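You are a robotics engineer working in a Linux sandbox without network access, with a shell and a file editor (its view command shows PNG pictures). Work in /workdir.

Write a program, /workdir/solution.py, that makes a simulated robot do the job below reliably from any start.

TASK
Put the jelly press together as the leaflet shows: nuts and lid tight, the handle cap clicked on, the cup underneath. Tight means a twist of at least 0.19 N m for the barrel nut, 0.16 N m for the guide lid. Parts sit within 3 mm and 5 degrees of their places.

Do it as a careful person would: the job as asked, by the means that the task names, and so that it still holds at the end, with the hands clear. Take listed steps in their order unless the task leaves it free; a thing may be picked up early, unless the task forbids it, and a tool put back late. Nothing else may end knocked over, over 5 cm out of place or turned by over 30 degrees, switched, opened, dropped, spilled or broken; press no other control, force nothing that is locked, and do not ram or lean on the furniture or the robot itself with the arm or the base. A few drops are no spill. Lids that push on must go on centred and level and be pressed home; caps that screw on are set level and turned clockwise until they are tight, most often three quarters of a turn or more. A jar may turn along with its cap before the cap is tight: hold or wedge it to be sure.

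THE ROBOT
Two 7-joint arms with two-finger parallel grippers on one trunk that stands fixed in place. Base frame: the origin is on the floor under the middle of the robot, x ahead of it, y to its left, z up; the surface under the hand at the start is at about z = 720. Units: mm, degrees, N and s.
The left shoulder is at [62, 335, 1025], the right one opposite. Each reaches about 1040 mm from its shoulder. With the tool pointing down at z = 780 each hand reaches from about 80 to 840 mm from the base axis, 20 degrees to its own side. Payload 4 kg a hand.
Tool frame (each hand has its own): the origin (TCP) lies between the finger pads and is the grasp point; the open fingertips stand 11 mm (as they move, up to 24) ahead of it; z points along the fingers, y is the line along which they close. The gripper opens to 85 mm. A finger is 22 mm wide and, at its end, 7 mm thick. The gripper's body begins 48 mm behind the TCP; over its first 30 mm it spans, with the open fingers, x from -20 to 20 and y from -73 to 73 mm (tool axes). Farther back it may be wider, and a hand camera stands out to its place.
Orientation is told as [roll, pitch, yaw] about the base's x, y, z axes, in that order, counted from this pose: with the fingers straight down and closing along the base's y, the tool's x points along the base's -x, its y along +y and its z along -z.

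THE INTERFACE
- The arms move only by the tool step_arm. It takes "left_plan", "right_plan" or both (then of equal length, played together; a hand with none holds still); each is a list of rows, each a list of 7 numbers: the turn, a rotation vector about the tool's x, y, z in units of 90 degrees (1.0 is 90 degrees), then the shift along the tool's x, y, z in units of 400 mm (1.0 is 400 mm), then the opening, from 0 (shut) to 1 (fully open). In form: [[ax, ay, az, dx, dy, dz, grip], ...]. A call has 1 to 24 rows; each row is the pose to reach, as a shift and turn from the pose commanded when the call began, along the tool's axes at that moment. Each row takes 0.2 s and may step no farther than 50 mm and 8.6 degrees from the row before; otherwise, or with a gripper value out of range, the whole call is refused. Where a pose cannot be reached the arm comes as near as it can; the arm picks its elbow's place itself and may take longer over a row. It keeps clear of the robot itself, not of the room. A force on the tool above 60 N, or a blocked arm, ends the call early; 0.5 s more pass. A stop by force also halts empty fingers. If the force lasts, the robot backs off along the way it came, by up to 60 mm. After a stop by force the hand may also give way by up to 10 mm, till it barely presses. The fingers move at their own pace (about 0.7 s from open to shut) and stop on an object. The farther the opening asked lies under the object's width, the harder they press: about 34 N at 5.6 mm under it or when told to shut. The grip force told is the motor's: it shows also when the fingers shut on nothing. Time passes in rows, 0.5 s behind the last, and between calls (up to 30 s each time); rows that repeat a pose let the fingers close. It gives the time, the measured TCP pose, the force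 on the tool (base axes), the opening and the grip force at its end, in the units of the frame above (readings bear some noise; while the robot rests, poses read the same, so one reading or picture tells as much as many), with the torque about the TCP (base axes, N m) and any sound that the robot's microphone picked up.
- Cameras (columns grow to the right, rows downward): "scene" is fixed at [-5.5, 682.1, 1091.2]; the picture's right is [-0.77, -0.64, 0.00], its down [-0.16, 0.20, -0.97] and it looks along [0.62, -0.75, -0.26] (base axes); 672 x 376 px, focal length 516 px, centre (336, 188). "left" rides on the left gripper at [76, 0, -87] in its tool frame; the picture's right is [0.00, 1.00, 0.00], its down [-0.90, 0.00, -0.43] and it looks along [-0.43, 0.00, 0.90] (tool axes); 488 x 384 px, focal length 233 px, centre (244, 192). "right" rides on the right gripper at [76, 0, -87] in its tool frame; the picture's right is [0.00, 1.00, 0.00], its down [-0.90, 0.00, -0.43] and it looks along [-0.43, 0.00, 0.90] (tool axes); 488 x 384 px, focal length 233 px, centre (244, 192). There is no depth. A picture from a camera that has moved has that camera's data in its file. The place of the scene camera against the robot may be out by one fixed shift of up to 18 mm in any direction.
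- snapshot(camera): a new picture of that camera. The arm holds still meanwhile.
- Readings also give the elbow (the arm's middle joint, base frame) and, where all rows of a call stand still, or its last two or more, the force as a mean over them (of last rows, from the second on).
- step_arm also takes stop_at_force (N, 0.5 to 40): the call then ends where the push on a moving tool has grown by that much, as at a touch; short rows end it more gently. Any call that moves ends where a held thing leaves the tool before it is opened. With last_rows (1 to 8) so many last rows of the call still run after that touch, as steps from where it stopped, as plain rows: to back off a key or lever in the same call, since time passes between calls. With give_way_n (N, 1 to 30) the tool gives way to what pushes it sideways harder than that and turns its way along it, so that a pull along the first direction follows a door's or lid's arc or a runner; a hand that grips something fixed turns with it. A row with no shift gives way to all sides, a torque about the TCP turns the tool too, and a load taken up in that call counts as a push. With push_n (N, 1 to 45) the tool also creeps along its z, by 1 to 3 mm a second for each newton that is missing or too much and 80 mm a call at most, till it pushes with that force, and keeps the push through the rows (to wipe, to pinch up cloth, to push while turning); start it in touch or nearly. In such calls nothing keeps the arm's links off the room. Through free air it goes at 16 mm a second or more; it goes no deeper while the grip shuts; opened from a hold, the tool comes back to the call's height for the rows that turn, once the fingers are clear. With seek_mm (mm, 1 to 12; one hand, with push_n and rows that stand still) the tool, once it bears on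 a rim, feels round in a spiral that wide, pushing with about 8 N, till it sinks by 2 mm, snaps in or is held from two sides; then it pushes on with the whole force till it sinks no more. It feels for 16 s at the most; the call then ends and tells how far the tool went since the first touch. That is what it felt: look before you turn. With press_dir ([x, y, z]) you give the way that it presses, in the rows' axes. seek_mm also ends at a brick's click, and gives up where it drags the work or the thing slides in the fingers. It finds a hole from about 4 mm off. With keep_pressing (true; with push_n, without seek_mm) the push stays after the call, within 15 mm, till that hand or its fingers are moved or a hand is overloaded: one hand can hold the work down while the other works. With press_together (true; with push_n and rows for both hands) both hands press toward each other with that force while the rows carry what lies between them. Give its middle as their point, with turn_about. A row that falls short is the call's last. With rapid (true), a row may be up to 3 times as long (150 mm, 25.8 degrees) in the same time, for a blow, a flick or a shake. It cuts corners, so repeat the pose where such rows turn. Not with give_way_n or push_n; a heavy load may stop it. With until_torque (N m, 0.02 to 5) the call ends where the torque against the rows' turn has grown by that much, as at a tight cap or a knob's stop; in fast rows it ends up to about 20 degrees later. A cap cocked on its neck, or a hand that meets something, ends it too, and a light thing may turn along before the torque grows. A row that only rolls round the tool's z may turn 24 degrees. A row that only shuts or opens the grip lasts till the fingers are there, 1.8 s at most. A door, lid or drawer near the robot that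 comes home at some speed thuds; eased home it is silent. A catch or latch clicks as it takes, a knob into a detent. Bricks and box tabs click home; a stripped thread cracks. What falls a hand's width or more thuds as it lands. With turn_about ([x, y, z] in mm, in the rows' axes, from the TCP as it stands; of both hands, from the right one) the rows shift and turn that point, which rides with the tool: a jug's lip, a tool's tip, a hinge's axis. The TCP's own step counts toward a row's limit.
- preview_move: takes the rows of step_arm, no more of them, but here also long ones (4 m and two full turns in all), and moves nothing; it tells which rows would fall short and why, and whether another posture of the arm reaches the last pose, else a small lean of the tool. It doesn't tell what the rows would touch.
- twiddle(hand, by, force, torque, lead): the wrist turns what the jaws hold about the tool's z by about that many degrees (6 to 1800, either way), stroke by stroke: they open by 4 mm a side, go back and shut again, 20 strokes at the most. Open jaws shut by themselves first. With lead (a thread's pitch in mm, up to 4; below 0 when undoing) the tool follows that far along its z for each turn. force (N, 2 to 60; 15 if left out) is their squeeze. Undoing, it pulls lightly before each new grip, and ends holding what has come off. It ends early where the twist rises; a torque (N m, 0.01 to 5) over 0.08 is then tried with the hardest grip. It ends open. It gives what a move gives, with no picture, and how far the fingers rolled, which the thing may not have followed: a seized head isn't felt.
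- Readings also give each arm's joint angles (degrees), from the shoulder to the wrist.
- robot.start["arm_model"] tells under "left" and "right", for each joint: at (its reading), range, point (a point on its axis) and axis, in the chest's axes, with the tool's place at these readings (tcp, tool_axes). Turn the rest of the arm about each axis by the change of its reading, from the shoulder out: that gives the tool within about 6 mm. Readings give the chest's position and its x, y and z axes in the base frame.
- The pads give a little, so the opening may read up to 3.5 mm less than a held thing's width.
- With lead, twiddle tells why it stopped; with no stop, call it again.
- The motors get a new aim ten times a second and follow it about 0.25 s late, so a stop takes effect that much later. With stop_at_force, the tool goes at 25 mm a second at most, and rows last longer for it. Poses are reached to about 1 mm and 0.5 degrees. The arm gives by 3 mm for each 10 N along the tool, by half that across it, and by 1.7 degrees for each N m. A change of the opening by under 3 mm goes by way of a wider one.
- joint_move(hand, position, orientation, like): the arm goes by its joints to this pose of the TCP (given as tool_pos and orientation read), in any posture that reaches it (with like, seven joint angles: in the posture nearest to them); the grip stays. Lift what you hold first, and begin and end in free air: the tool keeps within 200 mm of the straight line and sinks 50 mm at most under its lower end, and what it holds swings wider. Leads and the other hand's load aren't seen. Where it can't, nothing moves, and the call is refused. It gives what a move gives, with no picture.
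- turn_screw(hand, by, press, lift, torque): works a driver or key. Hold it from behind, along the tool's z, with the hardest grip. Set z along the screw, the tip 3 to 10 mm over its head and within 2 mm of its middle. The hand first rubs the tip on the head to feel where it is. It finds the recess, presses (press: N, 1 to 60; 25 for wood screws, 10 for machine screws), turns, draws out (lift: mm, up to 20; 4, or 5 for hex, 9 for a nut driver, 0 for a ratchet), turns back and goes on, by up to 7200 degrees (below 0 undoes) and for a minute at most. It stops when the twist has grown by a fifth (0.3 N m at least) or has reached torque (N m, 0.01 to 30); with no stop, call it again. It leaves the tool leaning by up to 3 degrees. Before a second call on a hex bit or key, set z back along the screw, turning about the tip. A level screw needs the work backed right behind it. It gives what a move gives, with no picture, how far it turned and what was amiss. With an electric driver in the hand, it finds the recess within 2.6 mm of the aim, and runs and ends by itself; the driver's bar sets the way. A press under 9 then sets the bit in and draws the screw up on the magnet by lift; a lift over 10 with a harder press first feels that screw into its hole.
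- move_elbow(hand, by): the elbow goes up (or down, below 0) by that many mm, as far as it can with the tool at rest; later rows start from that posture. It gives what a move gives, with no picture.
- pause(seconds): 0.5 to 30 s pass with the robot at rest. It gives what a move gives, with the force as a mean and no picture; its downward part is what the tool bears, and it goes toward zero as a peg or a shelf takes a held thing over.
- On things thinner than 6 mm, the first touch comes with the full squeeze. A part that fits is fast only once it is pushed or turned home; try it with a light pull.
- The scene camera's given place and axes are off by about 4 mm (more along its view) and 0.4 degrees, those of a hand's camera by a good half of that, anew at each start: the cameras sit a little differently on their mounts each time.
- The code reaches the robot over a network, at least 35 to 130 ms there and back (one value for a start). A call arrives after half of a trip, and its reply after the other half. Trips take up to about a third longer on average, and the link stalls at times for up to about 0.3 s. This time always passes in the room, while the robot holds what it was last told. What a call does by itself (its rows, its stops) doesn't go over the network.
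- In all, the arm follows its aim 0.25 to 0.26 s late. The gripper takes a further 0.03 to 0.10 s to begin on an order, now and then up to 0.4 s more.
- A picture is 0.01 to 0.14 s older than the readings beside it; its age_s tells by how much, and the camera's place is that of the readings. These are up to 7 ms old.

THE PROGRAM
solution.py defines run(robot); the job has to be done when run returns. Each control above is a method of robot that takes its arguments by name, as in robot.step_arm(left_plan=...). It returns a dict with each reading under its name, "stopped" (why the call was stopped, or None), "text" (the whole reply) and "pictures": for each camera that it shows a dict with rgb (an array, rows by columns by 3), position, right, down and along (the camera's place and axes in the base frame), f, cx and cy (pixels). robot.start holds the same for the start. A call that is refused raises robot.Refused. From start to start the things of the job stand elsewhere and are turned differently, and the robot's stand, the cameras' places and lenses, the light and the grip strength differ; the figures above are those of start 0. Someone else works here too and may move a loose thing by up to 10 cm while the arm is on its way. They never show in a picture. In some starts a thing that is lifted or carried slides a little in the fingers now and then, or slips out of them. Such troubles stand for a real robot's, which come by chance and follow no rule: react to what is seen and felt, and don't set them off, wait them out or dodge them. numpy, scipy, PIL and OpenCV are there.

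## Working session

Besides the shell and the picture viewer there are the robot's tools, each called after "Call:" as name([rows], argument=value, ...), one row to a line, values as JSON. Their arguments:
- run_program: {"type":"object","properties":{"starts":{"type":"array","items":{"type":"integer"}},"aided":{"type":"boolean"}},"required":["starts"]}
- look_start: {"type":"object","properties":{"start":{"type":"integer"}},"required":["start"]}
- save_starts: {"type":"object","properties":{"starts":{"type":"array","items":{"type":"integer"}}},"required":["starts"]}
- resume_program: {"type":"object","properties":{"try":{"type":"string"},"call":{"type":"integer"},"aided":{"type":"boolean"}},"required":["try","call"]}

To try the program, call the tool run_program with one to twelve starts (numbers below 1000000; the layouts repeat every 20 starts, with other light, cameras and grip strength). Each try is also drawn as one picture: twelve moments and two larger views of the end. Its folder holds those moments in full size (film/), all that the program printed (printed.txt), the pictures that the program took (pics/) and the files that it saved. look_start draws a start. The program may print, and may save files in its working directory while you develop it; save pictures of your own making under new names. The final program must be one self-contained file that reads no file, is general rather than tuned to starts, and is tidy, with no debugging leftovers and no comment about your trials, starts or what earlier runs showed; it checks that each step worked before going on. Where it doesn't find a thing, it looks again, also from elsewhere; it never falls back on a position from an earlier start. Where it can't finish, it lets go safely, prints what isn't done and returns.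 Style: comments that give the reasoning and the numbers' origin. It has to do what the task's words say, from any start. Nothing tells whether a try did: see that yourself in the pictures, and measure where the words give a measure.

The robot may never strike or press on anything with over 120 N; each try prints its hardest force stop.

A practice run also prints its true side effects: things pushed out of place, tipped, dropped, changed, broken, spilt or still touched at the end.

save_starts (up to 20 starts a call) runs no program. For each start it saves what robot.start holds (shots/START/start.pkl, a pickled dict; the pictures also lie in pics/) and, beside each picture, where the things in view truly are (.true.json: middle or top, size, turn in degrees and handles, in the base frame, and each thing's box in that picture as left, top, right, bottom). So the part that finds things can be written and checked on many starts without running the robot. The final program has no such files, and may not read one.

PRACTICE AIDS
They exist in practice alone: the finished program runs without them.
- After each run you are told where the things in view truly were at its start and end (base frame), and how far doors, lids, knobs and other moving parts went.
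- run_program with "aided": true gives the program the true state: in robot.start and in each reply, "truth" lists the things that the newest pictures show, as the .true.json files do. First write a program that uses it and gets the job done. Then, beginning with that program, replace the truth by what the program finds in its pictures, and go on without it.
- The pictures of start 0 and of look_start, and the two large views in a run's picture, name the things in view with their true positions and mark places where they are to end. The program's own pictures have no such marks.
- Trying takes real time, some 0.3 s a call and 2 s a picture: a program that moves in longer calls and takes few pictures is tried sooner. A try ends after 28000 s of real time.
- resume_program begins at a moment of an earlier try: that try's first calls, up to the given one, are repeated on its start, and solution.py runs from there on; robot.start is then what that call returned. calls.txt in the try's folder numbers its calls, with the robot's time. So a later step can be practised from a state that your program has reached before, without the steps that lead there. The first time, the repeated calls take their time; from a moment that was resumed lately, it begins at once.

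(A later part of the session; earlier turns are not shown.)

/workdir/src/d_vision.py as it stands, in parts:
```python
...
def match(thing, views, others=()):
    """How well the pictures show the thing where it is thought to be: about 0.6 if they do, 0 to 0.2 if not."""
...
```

```bash
cd /workdir && f(){ grep -v " pic " runs/016_start$1/log.txt | grep -v -E "found|stroke|preview" | cut -c1-210; }
echo == 16; f 16 | tail -24; for s in 0 1 3 7 9 11 12 13 16 18 19; do grep " hold" runs/016_start$s/log.txt | awk -v s=$s '{print s, $0}' | cut -c1-130; done | python3 -c "
import sys,re
for l in sys.stdin:
    m=re.match(r'(\d+) +(\d+) +hold (\S+) (\S+) shift \[(.*?)\] turn \[(.*?)\] true err\[(.*?)\]',l)
    if m:
        e=[float(x) for x in m[7].split()]; sh=[float(x) for x in m[5].split()]; t=[float(x) for x in m[6].split()]
        if max(map(abs,e))>1.3 or max(map(abs,sh))>2.6 or abs(t[1])>3 or 'tilt' in l and 'tilt1' not in l: print(l.strip())
"; grep -c preview runs/016_start*/log.txt | tr '\n' ' '
```

```text
== 16
  656   grip 17.9 39.9 [16.4  0.  43.4]
  661   hold 0.52 0.65 shift [1.6 0.  0.8] turn [ 0.  -6.1 -0. ] true err[0.4 0.1 2.9] yaw-0.4 tilt3 stand 0.72 err[0.7 0.5 0.5] yaw-0.6
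  670   lowered bar short 3.4 xy [-0.2  0.1] [-0.5  0.2  1.2] stopped in row 15 (right hand): the force on the tool changed by as mu
  687 press 6 {'seek_mm': 4} None {'stopped': None, 'time': 687.0, 'the right tool went since the first touch': [-1.8, 2.0, -1.1]}
  688   lowered bar short 2.8 xy [-0.4 -0.3] [0.1 0.3 1.2] stopped in row 3 (right hand): the force on the tool changed by as muc
  692   placed bar 0.57 0.67 [-0.1  0.2 -0.6] -1.8 true err[-0.  -0.6  0. ] yaw1.7 tilt2
  692 cap right at [395. -67. 720.] yaw -105 to -98 pitch 10
  697   sees cap 0.69 [0.4 0.6 0. ] err[-0.3  0.2  0. ]
  704   sees cap 0.51 [-0.4  0.4  0. ] err[-0.7  0.5  0. ]
  705   grip 19.7 39.9 [-0.6 -0.  29.3]
  710   hold 0.33 0.52 shift [-0.8 -0.   3.3] turn [ 0.  -0.3  0. ] true err[-0.   1.   0.4] stand 0.64 err[ 0.2 -0.5  0.5] yaw-0.5
  715   lowered cap short 3.3 xy [ 0.  -0.3] [-0.5  0.8  0.1] stopped in row 7 (right hand): the force on the tool changed by as muc
  732 press 6 {'seek_mm': 4} None {'stopped': None, 'time': 731.9, 'the right tool went since the first touch': [1.2, -0.3, 0.1]}
  733   lowered cap short 2.3 xy [-0.8  0.2] [-1.5  1.3  0. ] stopped in row 3 (right hand): the force on the tool changed by as muc
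  735 press 14 {} None {'stopped': None, 'time': 734.8}
  739   placed cap 0.36 0.45 [-0.3  0.   2.3] -0.0 true err[1.  0.4 0.5]
  746 cup left at [ 384. -138.  720.] yaw -1 to -83 pitch -14
  756   sees cup 0.55 [1.6 0.6 0. ] err[ 1.4 -0.6  0. ] yaw1.0
  763   sees cup 0.52 [-0.   0.1  0. ] err[ 1.4 -0.5  0. ] yaw0.8
  764   grip 14.2 40.0 [-61.    0.   68.8]
  774   hold 0.39 0.54 shift [-0.1 -0.  -1.3] turn [-0.  -0.1  0. ] true err[-0.5 -1.   1.9] yaw-0.2 tilt2 stand 0.68 err[ 0.4 -0.4  0.5] yaw-0.2
  794   lowered cup short 2.5 xy [-0.2 -0.3] [-0.1  0.6  0.6] stopped in row 7 (left hand): the force on the tool changed by as much
  800   placed cup 0.47 0.49 [0.  0.  0.1] 1.2 true err[-0.1 -2.1  0. ] yaw-0.3
  800 END 9 
0   153   hold 0.42 0.42 shift [-1.6  0.   3. ] turn [-0.   1.4  0. ] true err[-0.4 -0.2 -0.3] tilt1 stand 0.7 err[-0.5 -0.2  0.5]
0   301   hold 0.42 0.42 shift [-1.5 -0.   2.4] turn [ 0.  -2.7  0. ] true err[ 0.3 -0.7 -0.1] tilt2 stand 0.58 err[0.2 0.1 0.5] y
0   582   hold 0.46 0.63 shift [ 1.   0.  -3.2] turn [-0.  -1.3 -0. ] true err[-0.1 -0.4  1.7] yaw0.2 stand 0.82 err[-0.3 -0.3  0.
0   611   hold 0.48 0.45 shift [ 1.7  0.  -1.8] turn [ 0. -5. -0.] true err[0.3 0.  0.7] tilt1 stand 0.61 err[-0.4  0.1  0.5] yaw-
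1   665   hold 0.47 0.47 shift [-1.4 -0.   2.9] turn [ 0.  -3.2  0. ] true err[-0.2 -0.1  0.3] stand 0.55 err[ 0.6 -0.7  0.5] yaw0
1   731   hold 0.38 0.47 shift [-0.4 -0.  -0.9] turn [-0.   0.5 -0. ] true err[ 2.1 -2.3 -0.1] yaw-0.1 stand 0.6 err[ 0.  -0.2  0.
3   482   hold 0.6 0.63 shift [-1.  -0.   3.4] turn [-0.  -1.1 -0. ] true err[-0.3  0.1  0.3] stand 0.63 err[-0.5 -0.3  0.5] yaw-0
3   529   hold 0.57 0.6 shift [-1.   0.   0.5] turn [-0.   0.3  0. ] true err[0.  0.5 1.4] stand 0.53 err[-0.1  0.   0.5] yaw-0.3
9   646   hold 0.6 0.64 shift [-0.9 -0.   0.4] turn [ 0.  -1.5  0. ] true err[-0.1  1.6 -1. ] yaw0.0 stand 0.82 err[-0.  -0.2  0.5
9   675   hold 0.31 0.41 shift [-1.6 -0.   1.7] turn [-0.  -3.3  0. ] true err[-0.4  0.7  0.4] tilt1 stand 0.82 err[-0.1 -0.4  0.5
11   176   hold 0.57 0.58 shift [-2.2 -0.   2.8] turn [-0.   0.4 -0. ] true err[ 0.3  0.2 -0. ] stand 0.6 err[-0.  -1.2  0.5] yaw0
11   740   hold 0.42 0.42 shift [-1.5 -0.   3.3] turn [ 0.  -3.5  0. ] true err[-0.  -0.1  0.1] tilt1 stand 0.69 err[-0.4 -0.3  0.
11   783   hold 0.47 0.45 shift [-0.9  0.  -0.8] turn [0.  1.4 0. ] true err[1.4 0.1 0.4] yaw-0.4 stand 0.0 err[-0.2 -0.1  0.5] ya
12   506   hold 0.58 0.59 shift [-1.2  0.   2.7] turn [-0.  -0.6 -0. ] true err[0.1 1.3 0. ] stand 0.69 err[1.1 1.2 0.5] yaw0.1
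13   120   hold 0.35 0.6 shift [-0.5 -0.  -4.2] turn [-0.   0.3  0.2] true err[ 0.4 -0.5  5.8] yaw0.2 stand 0.62 err[-0.7 -0.   0.
16   480   hold 0.26 0.67 shift [ 0.2  0.  -6.5] turn [-0.   1.7 -0. ] true err[-0.3  0.6  5.8] stand 0.6 err[ 0.7 -0.5  0.5] yaw-
16   661   hold 0.52 0.65 shift [1.6 0.  0.8] turn [ 0.  -6.1 -0. ] true err[0.4 0.1 2.9] yaw-0.4 tilt3 stand 0.72 err[0.7 0.5 0.5
16   710   hold 0.33 0.52 shift [-0.8 -0.   3.3] turn [ 0.  -0.3  0. ] true err[-0.   1.   0.4] stand 0.64 err[ 0.2 -0.5  0.5] yaw
16   774   hold 0.39 0.54 shift [-0.1 -0.  -1.3] turn [-0.  -0.1  0. ] true err[-0.5 -1.   1.9] yaw-0.2 tilt2 stand 0.68 err[ 0.4
18   117   hold 0.43 0.43 shift [-0.  -0.  -0.2] turn [-0.   0.1  0. ] true err[ 0.9 -0.3  1.9] yaw-0.0 stand 0.61 err[-0.6  0.1
18   646   hold 0.34 0.42 shift [-0.5  0.   3. ] turn [-0.  -1.2 -0. ] true err[-1.   0.6 -0.8] stand 0.61 err[-0.5  0.6  0.5] yaw
19   154   hold 0.32 0.33 shift [-1.5 -0.   2.9] turn [ 0.  -2.6 -0. ] true err[-0.3 -0.8 -0.9] tilt1 stand 0.61 err[0.5 0.  0.5]
19   676   hold 0.24 0.38 shift [-1.1  0.   3.5] turn [ 0.  -3.7 -0. ] true err[ 0.4  0.5 -0.2] stand 0.75 err[ 0.5 -0.2  0.5] yaw
runs/016_start0/log.txt:0 runs/016_start1/log.txt:0 runs/016_start11/log.txt:19 runs/016_start12/log.txt:0 runs/016_start13/log.txt:0 runs/016_start16/log.txt:0 runs/016_start18/log.txt:0 runs/016_start19/log.txt:0 runs/016_start3/log.txt:0 runs/016_start5/log.txt:0 runs/016_start7/log.txt:0 runs/016_start9/log.txt:8 
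```

```bash
cd /workdir && cat build.py && wc -l src/*.py && cat src/a_base.py src/b_arm.py
```

```text
import glob, sys, re
final = 'final' in sys.argv
extra = [a for a in sys.argv[1:] if a.endswith('.py')]
files = sorted(f for f in glob.glob('/workdir/src/*.py') if f.split('/')[-1][0] in 'abcdefghij')
if not final: files += ['/workdir/src/z_debug.py'] + extra
src = ''.join(open(f).read() for f in files)
if final: src = ''.join(l for l in src.splitlines(True) if not l.rstrip().endswith('#D'))
compile(src, 'solution.py', 'exec')
open('/workdir/solution.py', 'w').write(src); print(len(src.splitlines()), 'lines')
   80 src/a_base.py
  174 src/b_arm.py
  148 src/c_shapes.py
  197 src/d_vision.py
  103 src/e_room.py
   84 src/f_parts.py
  428 src/g_job.py
   12 src/x_hand.py
   35 src/x_survey.py
   30 src/z_debug.py
 1291 total
import itertools
import math
from dataclasses import dataclass

import cv2
import numpy as np
from scipy.spatial.transform import Rotation as Rot

UP = np.array([0.0, 0.0, 1.0])
TOOL_DOWN = np.diag([-1.0, 1.0, -1.0])      # the tool's axes at orientation [0, 0, 0]
CAMERA_AT = np.array([76.0, 0.0, -87.0])    # the hand camera, in the tool frame
TABLE_Z = 720.0                             # as the task gives it; refined on the stand
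WRIST_BACK = 309.5                          # wrist centre behind the TCP (arm model)
REACH = (270.0, 728.0)                      # shoulder to wrist: 245 folded, 735 stretched
FULL_OPEN = 85.0


class Trouble(Exception):
    """A step did not work; the message says what was seen or felt."""


def wrap(angle):
    return (angle + 180.0) % 360.0 - 180.0


def about(axis, degrees):
    return Rot.from_euler(axis, degrees, degrees=True).as_matrix()


def norm(v):
    return float(np.linalg.norm(v))


class Pose:
    """A rigid frame: p is its origin and the columns of R are its axes."""

    def __init__(self, p=(0, 0, 0), R=np.eye(3)):
        self.p, self.R = np.array(p, float), np.array(R, float)

    def __matmul__(self, other):
        return Pose(self.out(other.p), self.R @ other.R)

    def inv(self):
        return Pose(-self.p @ self.R, self.R.T)

    def out(self, points):
        return np.asarray(points) @ self.R.T + self.p

    def into(self, points):
        return (np.asarray(points) - self.p) @ self.R

    def shifted(self, d):
        return Pose(self.p + d, self.R)

    def raised(self, dz):
        return self.shifted(dz * UP)

    def at_height(self, z):
        return self.raised(z - self.p[2])

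    def angle_to(self, other):
        return math.degrees(Rot.from_matrix(self.R.T @ other.R).magnitude())

    @property
    def yaw(self):
        return math.degrees(math.atan2(-self.R[0, 1], self.R[1, 1]))


def upright(x, y, z, yaw=0.0):
    return Pose((x, y, z), about('z', yaw))


def tool_pose(p, yaw, pitch=0.0):
    """The tool pointing down; a pitch above 0 leans the wrist away from the camera's side."""
    return Pose(p, about('z', yaw) @ about('y', pitch) @ TOOL_DOWN)


def blend(a, b, t):
    turn = Rot.from_matrix(a.R.T @ b.R).as_rotvec()
    return Pose(a.p + t * (b.p - a.p), a.R @ Rot.from_rotvec(t * turn).as_matrix())


# ---------------------------------------------------------------- the arms

class Link:
    """The robot's calls, and the readings that came back last."""

    def __init__(self, robot):
        self.robot, self.last, self.heard = robot, robot.start, ''

    def call(self, name, **arguments):
        reply = getattr(self.robot, name)(**arguments)
        if 'left_tool_pos' in reply:
            self.last = reply
        self.heard += ' ' + str(reply.get('heard') or '')
        return reply


class Arm:
    def __init__(self, link, side):
        self.link, self.side = link, side
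        self.sign = 1 if side == 'left' else -1
        start = link.robot.start
        chest = Pose(start['chest position'], np.array(start['chest axes']).T)
        self.shoulder = chest.out(start['arm_model'][side]['point'][1])
        self.opening = min(FULL_OPEN, self.width)
        self.aim = self.pose            # where the controller is believed to aim: rows count from it
        self.camera_at = self.pose.into(start['pictures'][side]['position'])
        self.mount = np.zeros(6)        # the camera's error on its mount (mm, degrees)

    def reading(self, name):
        return np.array(self.link.last[f'{self.side}_{name}'], float)

    @property
    def pose(self):
        turn = Rot.from_euler('xyz', self.reading('orientation'), degrees=True).as_matrix()
        return Pose(self.reading('tool_pos'), turn @ TOOL_DOWN)

    @property
    def width(self):
        return float(self.reading('gripper_width'))

    def wrist(self, pose):
        return pose.p - WRIST_BACK * pose.R[:, 2] - self.shoulder

    def stretch(self, pose):
        return norm(self.wrist(pose))

    def bearing(self, pose):
        x, y, _ = self.wrist(pose)
        return math.degrees(math.atan2(y, x))

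    def roll_at(self, pose):
        """How far the last joint is turned clockwise with the elbow up: its ends lie where the yaw is the arm's bearing."""
        return wrap(self.bearing(pose) + 180.0 - pose.yaw)

    @property
    def roll(self):
        return self.sign * self.reading('joint angles')[6]

    def reaches(self, pose):
        return REACH[0] < self.stretch(pose) < REACH[1]

    def within_reach(self, pose):
        """The pose, drawn level toward the shoulder as far as is needed."""
        wrist = self.wrist(pose)
        room = math.sqrt(max((REACH[1] - 8) ** 2 - wrist[2] ** 2, 1))
        return pose.shifted(min(0, room / norm(wrist[:2]) - 1) * wrist * [1, 1, 0])

    def rows(self, poses, opening):
        rows, turn = [], np.zeros(3)
        for pose in poses:
            step = self.aim.inv() @ pose
            short = Rot.from_matrix(step.R).as_rotvec(degrees=True)
            turn = min(short, short * (1 - 360 / max(norm(short), 1e-6)), key=lambda way_round: norm(way_round - turn))
            rows.append([float(v) for v in (*turn / 90.0, *step.p / 400.0, opening / FULL_OPEN)])
        return rows

    def follow_up(self, target, reply):
        """After a call the aim is its last row, unless a stop or a short row reset it to the tool."""
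        here = self.pose
        lost = reply['stopped'] or norm(here.p - target.p) > 3.0 or here.angle_to(target) > 1.5
        self.aim = here if lost else blend(target, here, 0.3)

    def play(self, poses, opening=None, **options):
        """Goes through the poses, a row each; returns why it stopped early, or None."""
        self.opening = self.opening if opening is None else opening
        calls = math.ceil(len(poses) / 24)
        for part in np.array_split(np.arange(len(poses)), calls):
            chunk = [poses[i] for i in part]
            if norm(chunk[0].p - self.aim.p) > 49.5 or chunk[0].angle_to(self.aim) > 8.55:
                return 'the arm fell short'
            reply = self.link.call('step_arm', **{self.side + '_plan': self.rows(chunk, self.opening)}, **options)
            self.follow_up(chunk[-1], reply)
            if reply['stopped']:
                return reply['stopped']
        return None

    def path(self, start, goal, step=40.0, turn=None):
        """A straight line in even rows. The yaw changes by turn degrees, the lean the shortest way."""
        turn = wrap(goal.yaw - start.yaw) if turn is None else turn
        level = Pose(goal.p, about('z', -turn) @ goal.R)
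        count = max(1, math.ceil(norm(goal.p - start.p) / step), math.ceil(math.hypot(turn, start.angle_to(level)) / 7.5))
        poses = []
        for t in np.arange(1, count + 1) / count:
            pose = blend(start, level, t)
            poses.append(Pose(pose.p, about('z', t * turn) @ pose.R))
        return poses

    def route(self, start, goal, body, heights, floor, low=False):
        """A way from above start to above goal on which the body passes everything by 18 mm and keeps floor
        mm off the table. It rises and sinks once; with low it keeps as near the table as that allows."""
        roll = self.roll_at(start)
        if start is self.aim:
            roll = self.roll + wrap(roll - self.roll)
        turn = wrap(self.bearing(goal) - self.bearing(start)) + roll - self.roll_at(goal)
        line = [start] + self.path(start, goal, 20.0, turn)
        if low:
            line[1:-1] = [pose.at_height(TABLE_Z) for pose in line[1:-1]]
        rows_apart = np.abs(np.subtract.outer(np.arange(len(line)), np.arange(len(line))))
        for early in (0, 1):        # in the end it rises a row early, as the arm cuts corners
            under = np.array([pose.out(body)[:, 2].min() for pose in line])
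            lift = np.maximum(heights.lift_needed(line, body, 18), TABLE_Z + floor - under)
            z = np.array([pose.p[2] for pose in line]) + np.maximum(lift, 0)
            z = np.minimum(np.maximum.accumulate(z), np.maximum.accumulate(z[::-1])[::-1])
            z = (z - 25.0 * np.maximum(rows_apart - early, 0)).max(1)
            line = [pose.at_height(height) for pose, height in zip(line, z)]
            line[1:-1] = map(self.within_reach, line[1:-1])
        return line

    def previews(self, *legs):
        """Whether the robot itself finds the legs in reach, one after the other."""
        count = 24 // len(legs)
        poses = [leg[i] for leg in legs for i in np.unique(np.linspace(0, len(leg) - 1, count).round().astype(int))]
        try:
            reply = self.link.call('preview_move', **{self.side + '_plan': self.rows(poses, self.opening)})
        except self.link.robot.Refused as refusal:
            note('preview refused', refusal)  #D
            return False
        if 'fall short' in reply['text']: note('preview', re.sub(r'(, \d+)+ ', ' ', reply['text'])[:130])  #D
        return 'fall short' not in reply['text']

    def move(self, goal, step=40.0, opening=None, **options):
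        return self.play(self.path(self.aim, goal, step), opening, **options)

    def settle(self, goal):
        """Works off what is left of the pose error, at half gain since the joints stick a little."""
        for _ in range(4):
            here = self.pose
            if norm((goal.p - here.p)[:2]) < 0.4 and here.angle_to(goal) < 0.5:
                return
            half = blend(here, goal, 0.5)
            self.move(Pose(self.aim.p + half.p - here.p, half.R @ here.R.T @ self.aim.R))

    def grip(self, opening):
        self.play([self.aim], opening)

    def spin(self, degrees, pitch, **options):
        """Rolls the tool clockwise along a thread; rows that only roll may turn 24 degrees."""
        count = math.ceil(abs(degrees) / 23.5)
        poses = [self.aim @ upright(0, 0, pitch * turn / 360, turn) for turn in np.linspace(0, degrees, count + 1)[1:]]
        rows = [[0, 0, turn / 90, 0, 0, pitch * turn / 360 / 400, self.opening / FULL_OPEN]
                for turn in np.linspace(0, degrees, count + 1)[1:].tolist()]
        reply = self.link.call('step_arm', **{self.side + '_plan': rows}, **options)
        self.follow_up(poses[-1], reply)
        return reply['stopped']

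    def press(self, force, **options):
        """Creeps straight down until it pushes with the force."""
        reply = self.link.call('step_arm', **{self.side + '_plan': self.rows([self.aim] * 5, self.opening)},
                               push_n=force, press_dir=(-UP @ self.aim.R).tolist(), **options)
        self.aim = self.pose
        note('press', force, options, reply['stopped'], {k: v for k, v in reply.items() if not k.startswith(('left', 'right', 'chest', 'text', 'pictures', 'truth'))})  #D
        return reply['stopped']
```

```bash
cd /workdir && cat src/c_shapes.py src/d_vision.py
```

```text
# ---------------------------------------------------------------- the shapes of the things and of the hand

class Shape:
    """Solids in a thing's own frame: ('rod', x, y, r, z0, z1) along z, ('bore', ...) cut out, and
    ('box', x0, x1, y0, y1, z0, z1). Those under plain take up room but have no edges worth fitting."""

    def __init__(self, *solids, plain=()):
        self.drawn, self.solids = solids, solids + tuple(plain)
        points = np.vstack([self.edges(s, None)[0] for s in self.solids])
        self.low, self.high = points.min(0), points.max(0)
        self.middle = (self.low + self.high) / 2
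        self.radius = float(np.linalg.norm(points - self.middle, axis=1).max())
        self.points = points

    def distance(self, points, filled=False):
        """Signed distance from the surface, below 0 inside."""
        x, y, z = np.moveaxis(points, -1, 0)
        nearest = np.full(x.shape, np.inf)
        for kind, *s in self.solids:
            gaps = [np.maximum(s[-2] - z, z - s[-1])]
            if kind == 'box':
                gaps += [np.maximum(s[0] - x, x - s[1]), np.maximum(s[2] - y, y - s[3])]
            else:
                gaps += [np.hypot(x - s[0], y - s[1]) - s[2]]
            if kind != 'bore':
                outside = np.sqrt(sum(np.maximum(g, 0) ** 2 for g in gaps))
                nearest = np.minimum(nearest, outside + np.minimum(np.maximum.reduce(gaps), 0))
            elif not filled:
                nearest = np.maximum(nearest, -np.maximum(gaps[0] - 1, gaps[1]))
        return nearest

    @staticmethod
    def edges(solid, eye):
        """Points about 3.5 mm apart on a solid's edges and on its outline from the eye, with their directions."""
        kind, *s = solid
        points, directions = [], []

        def line(a, b):
            a, b = np.array(a, float), np.array(b, float)
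            count = min(30, max(2, round(norm(b - a) / 3.5)))
            points.append(a + np.outer((np.arange(count) + 0.5) / count, b - a))
            directions.append(np.tile((b - a) / norm(b - a), (count, 1)))

        if kind == 'box':
            for a, b in itertools.combinations(itertools.product(s[0:2], s[2:4], s[4:6]), 2):
                if sum(p != q for p, q in zip(a, b)) == 1:
                    line(a, b)
        else:
            x, y, r, z0, z1 = s
            a = np.linspace(0, 2 * np.pi, max(12, 4 * round(r / 1.8)), endpoint=False)
            for z in (z0, z1):
                points.append(np.c_[x + r * np.cos(a), y + r * np.sin(a), np.full(len(a), z)])
                directions.append(np.c_[-np.sin(a), np.cos(a), 0 * a])
            if kind == 'rod':
                sides = np.arange(4) * np.pi / 2
                if eye is not None:
                    half = math.acos(r / max(r, math.hypot(eye[0] - x, eye[1] - y)))
                    sides = math.atan2(eye[1] - y, eye[0] - x) + np.array([-half, half])
                for b in sides:
                    foot = (x + r * math.cos(b), y + r * math.sin(b))
                    line((*foot, z0), (*foot, z1))
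        return np.vstack(points), np.vstack(directions)

    def hides(self, points, eye):
        """Which of the points have this shape between them and the eye."""
        rays = eye - points
        rays /= np.linalg.norm(rays, axis=1)[:, None]
        to_middle = self.middle - points
        along = (to_middle * rays).sum(1)
        near = (np.linalg.norm(to_middle - along[:, None] * rays, axis=1) < self.radius) & (along > -self.radius)
        steps = np.r_[np.arange(0, 8, 0.7), np.arange(8, 2 * self.radius + 8, 2.0)]
        steps = np.maximum(along[near] - self.radius, 0)[:, None] + steps
        hidden = np.zeros(len(points), bool)
        hidden[near] = (self.distance(points[near, None] + steps[..., None] * rays[near, None]) < -0.3).any(1)
        return hidden

    def outline(self, eye):
        """The edge points that can be seen from the eye, and their directions."""
        points, directions = (np.vstack(part) for part in zip(*(self.edges(s, eye) for s in self.drawn)))
        seen = ~self.hides(points, eye)
        return points[seen], directions[seen]


# Sizes in mm, from close pictures: an edge stands where it shows, at the foot of its bevel. The stand's origin
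# is on the table under its hole, with x along the studs and -y to its front; a part's is under its axis.
STUD_X = 65.0
SHAPES = {
    'stand': Shape(('box', -85, 85, -64.8, 85, 4.3, 11.7), ('box', -82, 82, -33.9, 78.1, 87.3, 96.4),
                   ('bore', 0, 0, 25.7, 87.3, 96.4),
                   plain=[('box', -30, 30, 58, 78, 12, 87), ('rod', -STUD_X, 0, 3, 96.4, 119), ('rod', STUD_X, 0, 3, 96.4, 119)]),
    'barrel': Shape(('rod', 0, 0, 24.4, 0, 59.3), ('bore', 0, 0, 22.4, 2.5, 59.3),
                    ('box', 23.5, 77, -8.4, 8.4, 26, 29.7), ('bore', STUD_X, 0, 3.4, 26, 29.7),
                    ('box', -77, -23.5, -8.4, 8.4, 26, 29.7), ('bore', -STUD_X, 0, 3.4, 26, 29.7)),
    'nut': Shape(('rod', 0, 0, 12.15, 5.4, 15.1), ('bore', 0, 0, 3.1, 5.4, 15.1), plain=[('rod', 0, 0, 6, 0, 5.4)]),
    'basket': Shape(('rod', 0, 0, 21.05, 1.3, 67.3), ('bore', 0, 0, 19.7, 3, 67.3)),
    'plunger': Shape(('rod', 0, 0, 18.25, 1.8, 15.4), ('rod', 0, 0, 4.8, 15.4, 105), ('rod', 0, 0, 3.3, 105, 128)),
    'lid': Shape(('rod', 0, 0, 28.85, 0.5, 24), ('rod', 0, 0, 10.8, 24, 31.5), ('bore', 0, 0, 5.2, 0.5, 31.5)),
    'bar': Shape(('box', -44.9, 44.9, -9, 9, 0.2, 13.5), ('bore', 0, 0, 3.5, 0.2, 13.5)),
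    'cap': Shape(('rod', 0, 0, 9.7, 0.6, 11.7), plain=[('rod', 0, 0, 6, 11.7, 15.5)]),
    'cup': Shape(('rod', 0, 0, 28.4, 1.2, 41.5), ('bore', 0, 0, 25.3, 3, 41.5), ('box', -6.3, 6.3, -81.1, -27.8, 27.6, 38.6)),
}
REPEATS = {'stand': 360, 'cup': 360, 'barrel': 180, 'bar': 180}     # the turn after which it looks the same; others are round


class Thing:
    def __init__(self, kind, pose=None, shape=None):
        self.kind, self.pose, self.shape = kind, pose, shape or SHAPES[kind]

    @property
    def middle(self):
        return self.pose.out(self.shape.middle)

    def gap(self, points):
        return self.shape.distance(self.pose.into(points), filled=True)


def tips_ahead(opening):
    """The fingertips swing on 57 mm links: 11 mm ahead of the TCP when open, 25 when shut."""
    return 11.0 + math.sqrt(57.15 ** 2 - (37.7 - (FULL_OPEN - opening) / 2) ** 2) - 43.0


def finger_pieces(opening):
    """The corners of the pads, the links and the palm as convex pieces in the tool frame."""
    half, tip = opening / 2, tips_ahead(min(opening, FULL_OPEN))
    pad = [(half, tip), (half + 7, tip), (half + 12.5, tip - 5), (half + 13, tip - 28), (half, tip - 38)]
    outer = [(half + 2, tip - 30), (half + 18, tip - 28), (half + 32, tip - 38), (63 + half / 4, -70), (60, -90), (30, -80)]
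    inner = [(half + 1, tip - 37), (half + 14, tip - 37), (24, -62), (7, -62)]
    palm = [(0, -48), (17, -48), (42, -72), (42, -90), (0, -90)]
    return [np.array([(x, side * y, z) for y, z in outline for x in (-depth, depth)])
            for outline, depth in ((pad, 11), (outer, 14), (inner, 20), (palm, 20)) for side in (-1, 1)]


# Behind the fingers, as one hand's camera sees the other hand: wrist, cable box, camera, its stalk, sensor bar.
HAND_BACK = Shape(('rod', 0, 0, 38, -150, -90), ('rod', 0, 0, 40, -300, -150), ('box', -55, -30, -19, 19, -118, -76),
                  ('box', 64, 101, -15, 15, -113, -76), ('box', 38, 70, -5, 5, -124, -99), ('box', 37, 83, -47, 47, -160, -131))


def hand_points(opening):
    """Points over the hand's surface, in the tool frame."""
    points = [HAND_BACK.points[::2]]
    for corners in finger_pieces(opening):
        ring = corners.reshape(-1, 2, 3)
        rim = np.vstack([np.linspace(a, b, 1 + math.ceil(norm(b[0] - a[0]) / 9), endpoint=False)
                         for a, b in zip(ring, np.roll(ring, 1, axis=0))])
        points += [rim[:, 0], rim[:, 1], rim.mean(1)]
    return np.vstack(points)


# ---------------------------------------------------------------- seeing

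def sample(image, uv, how=cv2.INTER_LINEAR):
    uv = np.nan_to_num(uv).clip(-1e4, 1e4).astype(np.float32)
    if uv.ndim == 2:
        return sample(image, uv[:, None], how)[:, 0]
    return cv2.remap(image, uv[..., 0], uv[..., 1], how, borderMode=cv2.BORDER_CONSTANT)


def edge_field(lab, blur=0.7):
    """Each pixel's edge as a vector at twice its angle, nearing length 1 for a clear edge whatever its
    contrast or sign. Grain is about 1 unit of Lab a pixel, so edges count from 2 on."""
    smooth = cv2.GaussianBlur(lab, (0, 0), blur)
    gx, gy = (cv2.Scharr(smooth, cv2.CV_32F, *d, scale=1 / 32) for d in ((1, 0), (0, 1)))
    xx, yy, xy = (gx * gx).sum(2), (gy * gy).sum(2), (gx * gy).sum(2)
    return np.dstack([xx - yy, 2 * xy]) / (xx + yy + 2.0 ** 2)[..., None]


def doubled(normals):
    x, y = normals.T
    return np.c_[x * x - y * y, 2 * x * y]


class View:
    """One picture of a hand's camera."""

    def __init__(self, picture, arm):
        self.arm, self.tool, self.rgb = arm, arm.pose, np.ascontiguousarray(picture['rgb'], np.uint8)
        axes = np.array([picture['right'], picture['down'], picture['along']], float).T
        # The camera's place is taken from the tool's reading, since the moves are measured by that too.
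        self.given = Pose(self.tool.out(arm.camera_at), Rot.from_matrix(axes).as_matrix())
        self.f, self.centre = picture['f'], np.array([picture['cx'], picture['cy']]) - 0.5
        self.lab = cv2.cvtColor(self.rgb.astype(np.float32) / 255, cv2.COLOR_RGB2Lab) * np.float32([1, 0.7, 0.7])
        self.field = edge_field(self.lab)
        # What the hand covers, with 5 pixels to spare for the camera's error on its mount.
        covered = np.zeros(self.rgb.shape[:2], np.uint8)
        for corners in finger_pieces(arm.width):
            uv = self.project(self.tool.out(corners))
            cv2.fillConvexPoly(covered, cv2.convexHull(uv.round().astype(np.int32)), 1)
        covered[[0, -1]] = covered[:, [0, -1]] = 1
        self.free = np.float32(1 - cv2.dilate(covered, np.ones((9, 9), np.uint8)))

    def camera(self):
        mount = self.arm.mount
        return self.given @ Pose(mount[:3], Rot.from_rotvec(mount[3:], degrees=True).as_matrix())

    def project(self, points, camera=None):
        q = (camera or self.camera()).into(points)
        return self.centre + self.f * q[..., :2] / np.maximum(q[..., 2:], 1.0)

    def rays(self, uv):
        rays = np.c_[(uv - self.centre) / self.f, np.ones(len(uv))] @ self.camera().R.T
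        return rays / np.linalg.norm(rays, axis=1)[:, None]

    def outline(self, thing, others=()):
        """The thing's edge points in sight: in its own frame, in the picture, and their normals there."""
        camera = self.camera()
        if sample(self.free, self.project(thing.pose.out(thing.shape.points[::7]), camera)).max() < 1:
            return np.zeros((0, 3)), np.zeros((0, 2)), np.zeros((0, 2))
        own, directions = thing.shape.outline(thing.pose.into(camera.p))
        points = thing.pose.out(own)
        uv = self.project(points, camera)
        along = self.project(thing.pose.out(own + 0.1 * directions), camera) - uv
        length = np.linalg.norm(along, axis=1)
        seen = (sample(self.free, uv) > 0.99) & (length > 0.01)
        for other in others:
            if other is not thing and seen.any():
                seen[seen] = ~other.shape.hides(other.pose.into(points[seen]), other.pose.into(camera.p))
        return own[seen], uv[seen], along[seen, ::-1] * [-1, 1] / length[seen, None]

    def find_edges(self, uv, normals, reach):
        """Looks along each normal for the strongest edge nearby; gives how far off it is and how strong."""
        steps = np.arange(-reach - 1, reach + 1.01, 0.25)
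        lines = uv[:, None] + normals[:, None] * steps[:, None]
        sideways = normals[:, None, ::-1] * [-1, 1]
        profile = sum(sample(self.lab, lines + k * sideways, cv2.INTER_CUBIC) for k in (-1, 0, 1)) / 3
        slope = np.linalg.norm(profile[:, 4:] - profile[:, :-4], axis=2)
        before, here, after, steps = slope[:, :-2], slope[:, 1:-1], slope[:, 2:], steps[3:-3]
        peaks = np.where((here >= after) & (here > before), here, 0)
        at = np.arange(len(uv)), np.argmax(peaks * np.exp(-0.5 * (steps / (0.6 * reach)) ** 2), axis=1)
        bend = np.minimum(before[at] - 2 * here[at] + after[at], -1e-6)
        return steps[at[1]] + 0.25 * np.clip(0.5 * (before[at] - after[at]) / bend, -1, 1), peaks[at]


def match(thing, views, others=()):
    """How well the pictures show the thing where it is thought to be: about 0.6 if they do, 0 to 0.2 if not."""
    total = count = 0
    for view in views:
        _, uv, normals = view.outline(thing, others)
        if len(uv):
            total += float((sample(view.field, uv) * doubled(normals)).sum())
            count += len(uv)
    return total / (count + 10)


ON_TABLE = (30, 30, 0, 0, 0, 30)         # how far a fit may shift (mm) and turn (degrees) a thing that stands
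MOUNT_ERROR = (1.5, 1.5, 3.0, 0.2, 0.2, 0.2)    # the task's figures for the hands' cameras


def fit(thing, views, others=(), freedom=ON_TABLE, axes=np.eye(3), reaches=(4, 3, 2, 1.5, 1.5), calibrate=()):
    """Moves the thing along and about the axes until its edges lie on the pictures' edges (robust least
    squares). The cameras of the arms in calibrate are moved on their mounts along with it."""
    start = thing.pose
    pivot = start.out(thing.shape.middle * [0, 0, 1])
    spread = np.concatenate([freedom, *[MOUNT_ERROR for _ in calibrate]]).astype(float)
    free = np.flatnonzero(spread)
    x = np.concatenate([np.zeros(6), *[arm.mount for arm in calibrate]])

    def place(x):
        turn = Rot.from_rotvec(axes @ x[3:6], degrees=True).as_matrix()
        thing.pose = Pose(pivot + turn @ (start.p - pivot) + axes @ x[:3], turn @ start.R)
        for k, arm in enumerate(calibrate, 1):
            arm.mount = x[6 * k:6 * k + 6].copy()

    def errors(x, found):
        place(x)
        return np.concatenate([((view.project(thing.pose.out(own)) - uv) * normals).sum(1) for view, own, uv, normals in found])

    for reach in reaches:
        found, trust = [], []
        for view in views:
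            own, uv, normals = view.outline(thing, others)
            if len(own):
                off, strength = view.find_edges(uv, normals, reach)
                found.append((view, own, uv + normals * off[:, None], normals))
                trust.append(np.clip((strength - 1.5) / 7, 0, 1))
        if not found:
            return
        trust, error = np.concatenate(trust), errors(x, found)
        slopes = np.array([(errors(x + 0.01 * np.eye(len(x))[k], found) - error) / 0.01 for k in free]).T
        prior, step = 1 / spread[free] ** 2, np.zeros(len(free))
        for _ in range(5):
            weighted = slopes.T * trust / (1 + ((error + slopes @ step) / (0.25 * reach)) ** 2)
            step = -np.linalg.solve(weighted @ slopes + np.diag(prior), weighted @ error + prior * x[free])
        x[free] += step
        place(x)


class Overhead:
    """Pictures laid onto level planes over a piece of the table. Edges that truly lie at a plane's height
    fall on each other there from all views, so a rim of known size and height stands out."""
    CELL = 2.0

    def __init__(self, views, table, centre, half, behind=()):
        self.views, self.table, self.behind, self.fields = views, table, behind, {}
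        across = np.arange(-half, half + 1, self.CELL)
        self.xy = np.dstack(np.meshgrid(centre[0] + across, centre[1] + across))

    def layers(self, height):
        """Each view laid onto the plane, with where it sees the plane."""
        points = np.dstack([self.xy, np.full(self.xy.shape[:2], self.table + height)])
        for view in self.views:
            free = view.free.copy()
            for thing in self.behind:
                for solid in thing.shape.solids:
                    uv = view.project(thing.pose.out(Shape.edges(solid, None)[0]))
                    cv2.fillConvexPoly(free, cv2.convexHull(uv.round().astype(np.int32)), 0)
            uv = view.project(points)
            yield sample(view.lab, uv), cv2.erode(sample(free, uv), np.ones((3, 3), np.uint8))

    def field(self, height):
        if height not in self.fields:
            total = count = 0
            for lab, seen in self.layers(height):
                total, count = total + edge_field(lab, 0.5) * seen[..., None], count + seen
            self.fields[height] = total / (count + 0.7)[..., None]
        return self.fields[height]

    def candidates(self, kind, count):
        """The likeliest places of an upright thing, by the edges on its top."""
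        shape, rims = SHAPES[kind], {}
        for solid in shape.drawn:
            points, directions = Shape.edges(solid, None)
            top = (points[:, 2] > solid[-1] - 0.01) & ~shape.hides(points, 1e5 * UP)
            rims.setdefault(solid[-1], []).append((points[top], directions[top]))
        size = math.ceil(np.abs([shape.low[:2], shape.high[:2]]).max() * 1.5 / self.CELL) + 1
        yaws = np.arange(0, REPEATS.get(kind, 1), 4 if kind == 'stand' else 6)
        best, best_yaw = np.full(self.xy.shape[:2], -np.inf), np.zeros(self.xy.shape[:2])
        for yaw in yaws:
            score, turn = 0, about('z', yaw)
            for height, parts in rims.items():
                points, directions = (np.vstack(part) @ turn.T for part in zip(*parts))
                u, v = (points[:, :2] / self.CELL + size).round().astype(int).T
                for channel, weights in enumerate(-doubled(directions[:, :2]).T):
                    kernel = np.zeros((2 * size + 1,) * 2, np.float32)
                    np.add.at(kernel, (v, u), weights)
                    score = score + cv2.filter2D(self.field(height)[..., channel], -1, kernel, borderType=cv2.BORDER_CONSTANT)
            best_yaw[score > best] = yaw
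            best = np.maximum(best, score)
        found = []
        for _ in range(count):
            at = np.unravel_index(np.argmax(best), best.shape)
            found.append(Thing(kind, upright(*self.xy[at], self.table, best_yaw[at])))
            best[np.linalg.norm(self.xy - self.xy[at], axis=2) < 14] = -np.inf
        return found
```

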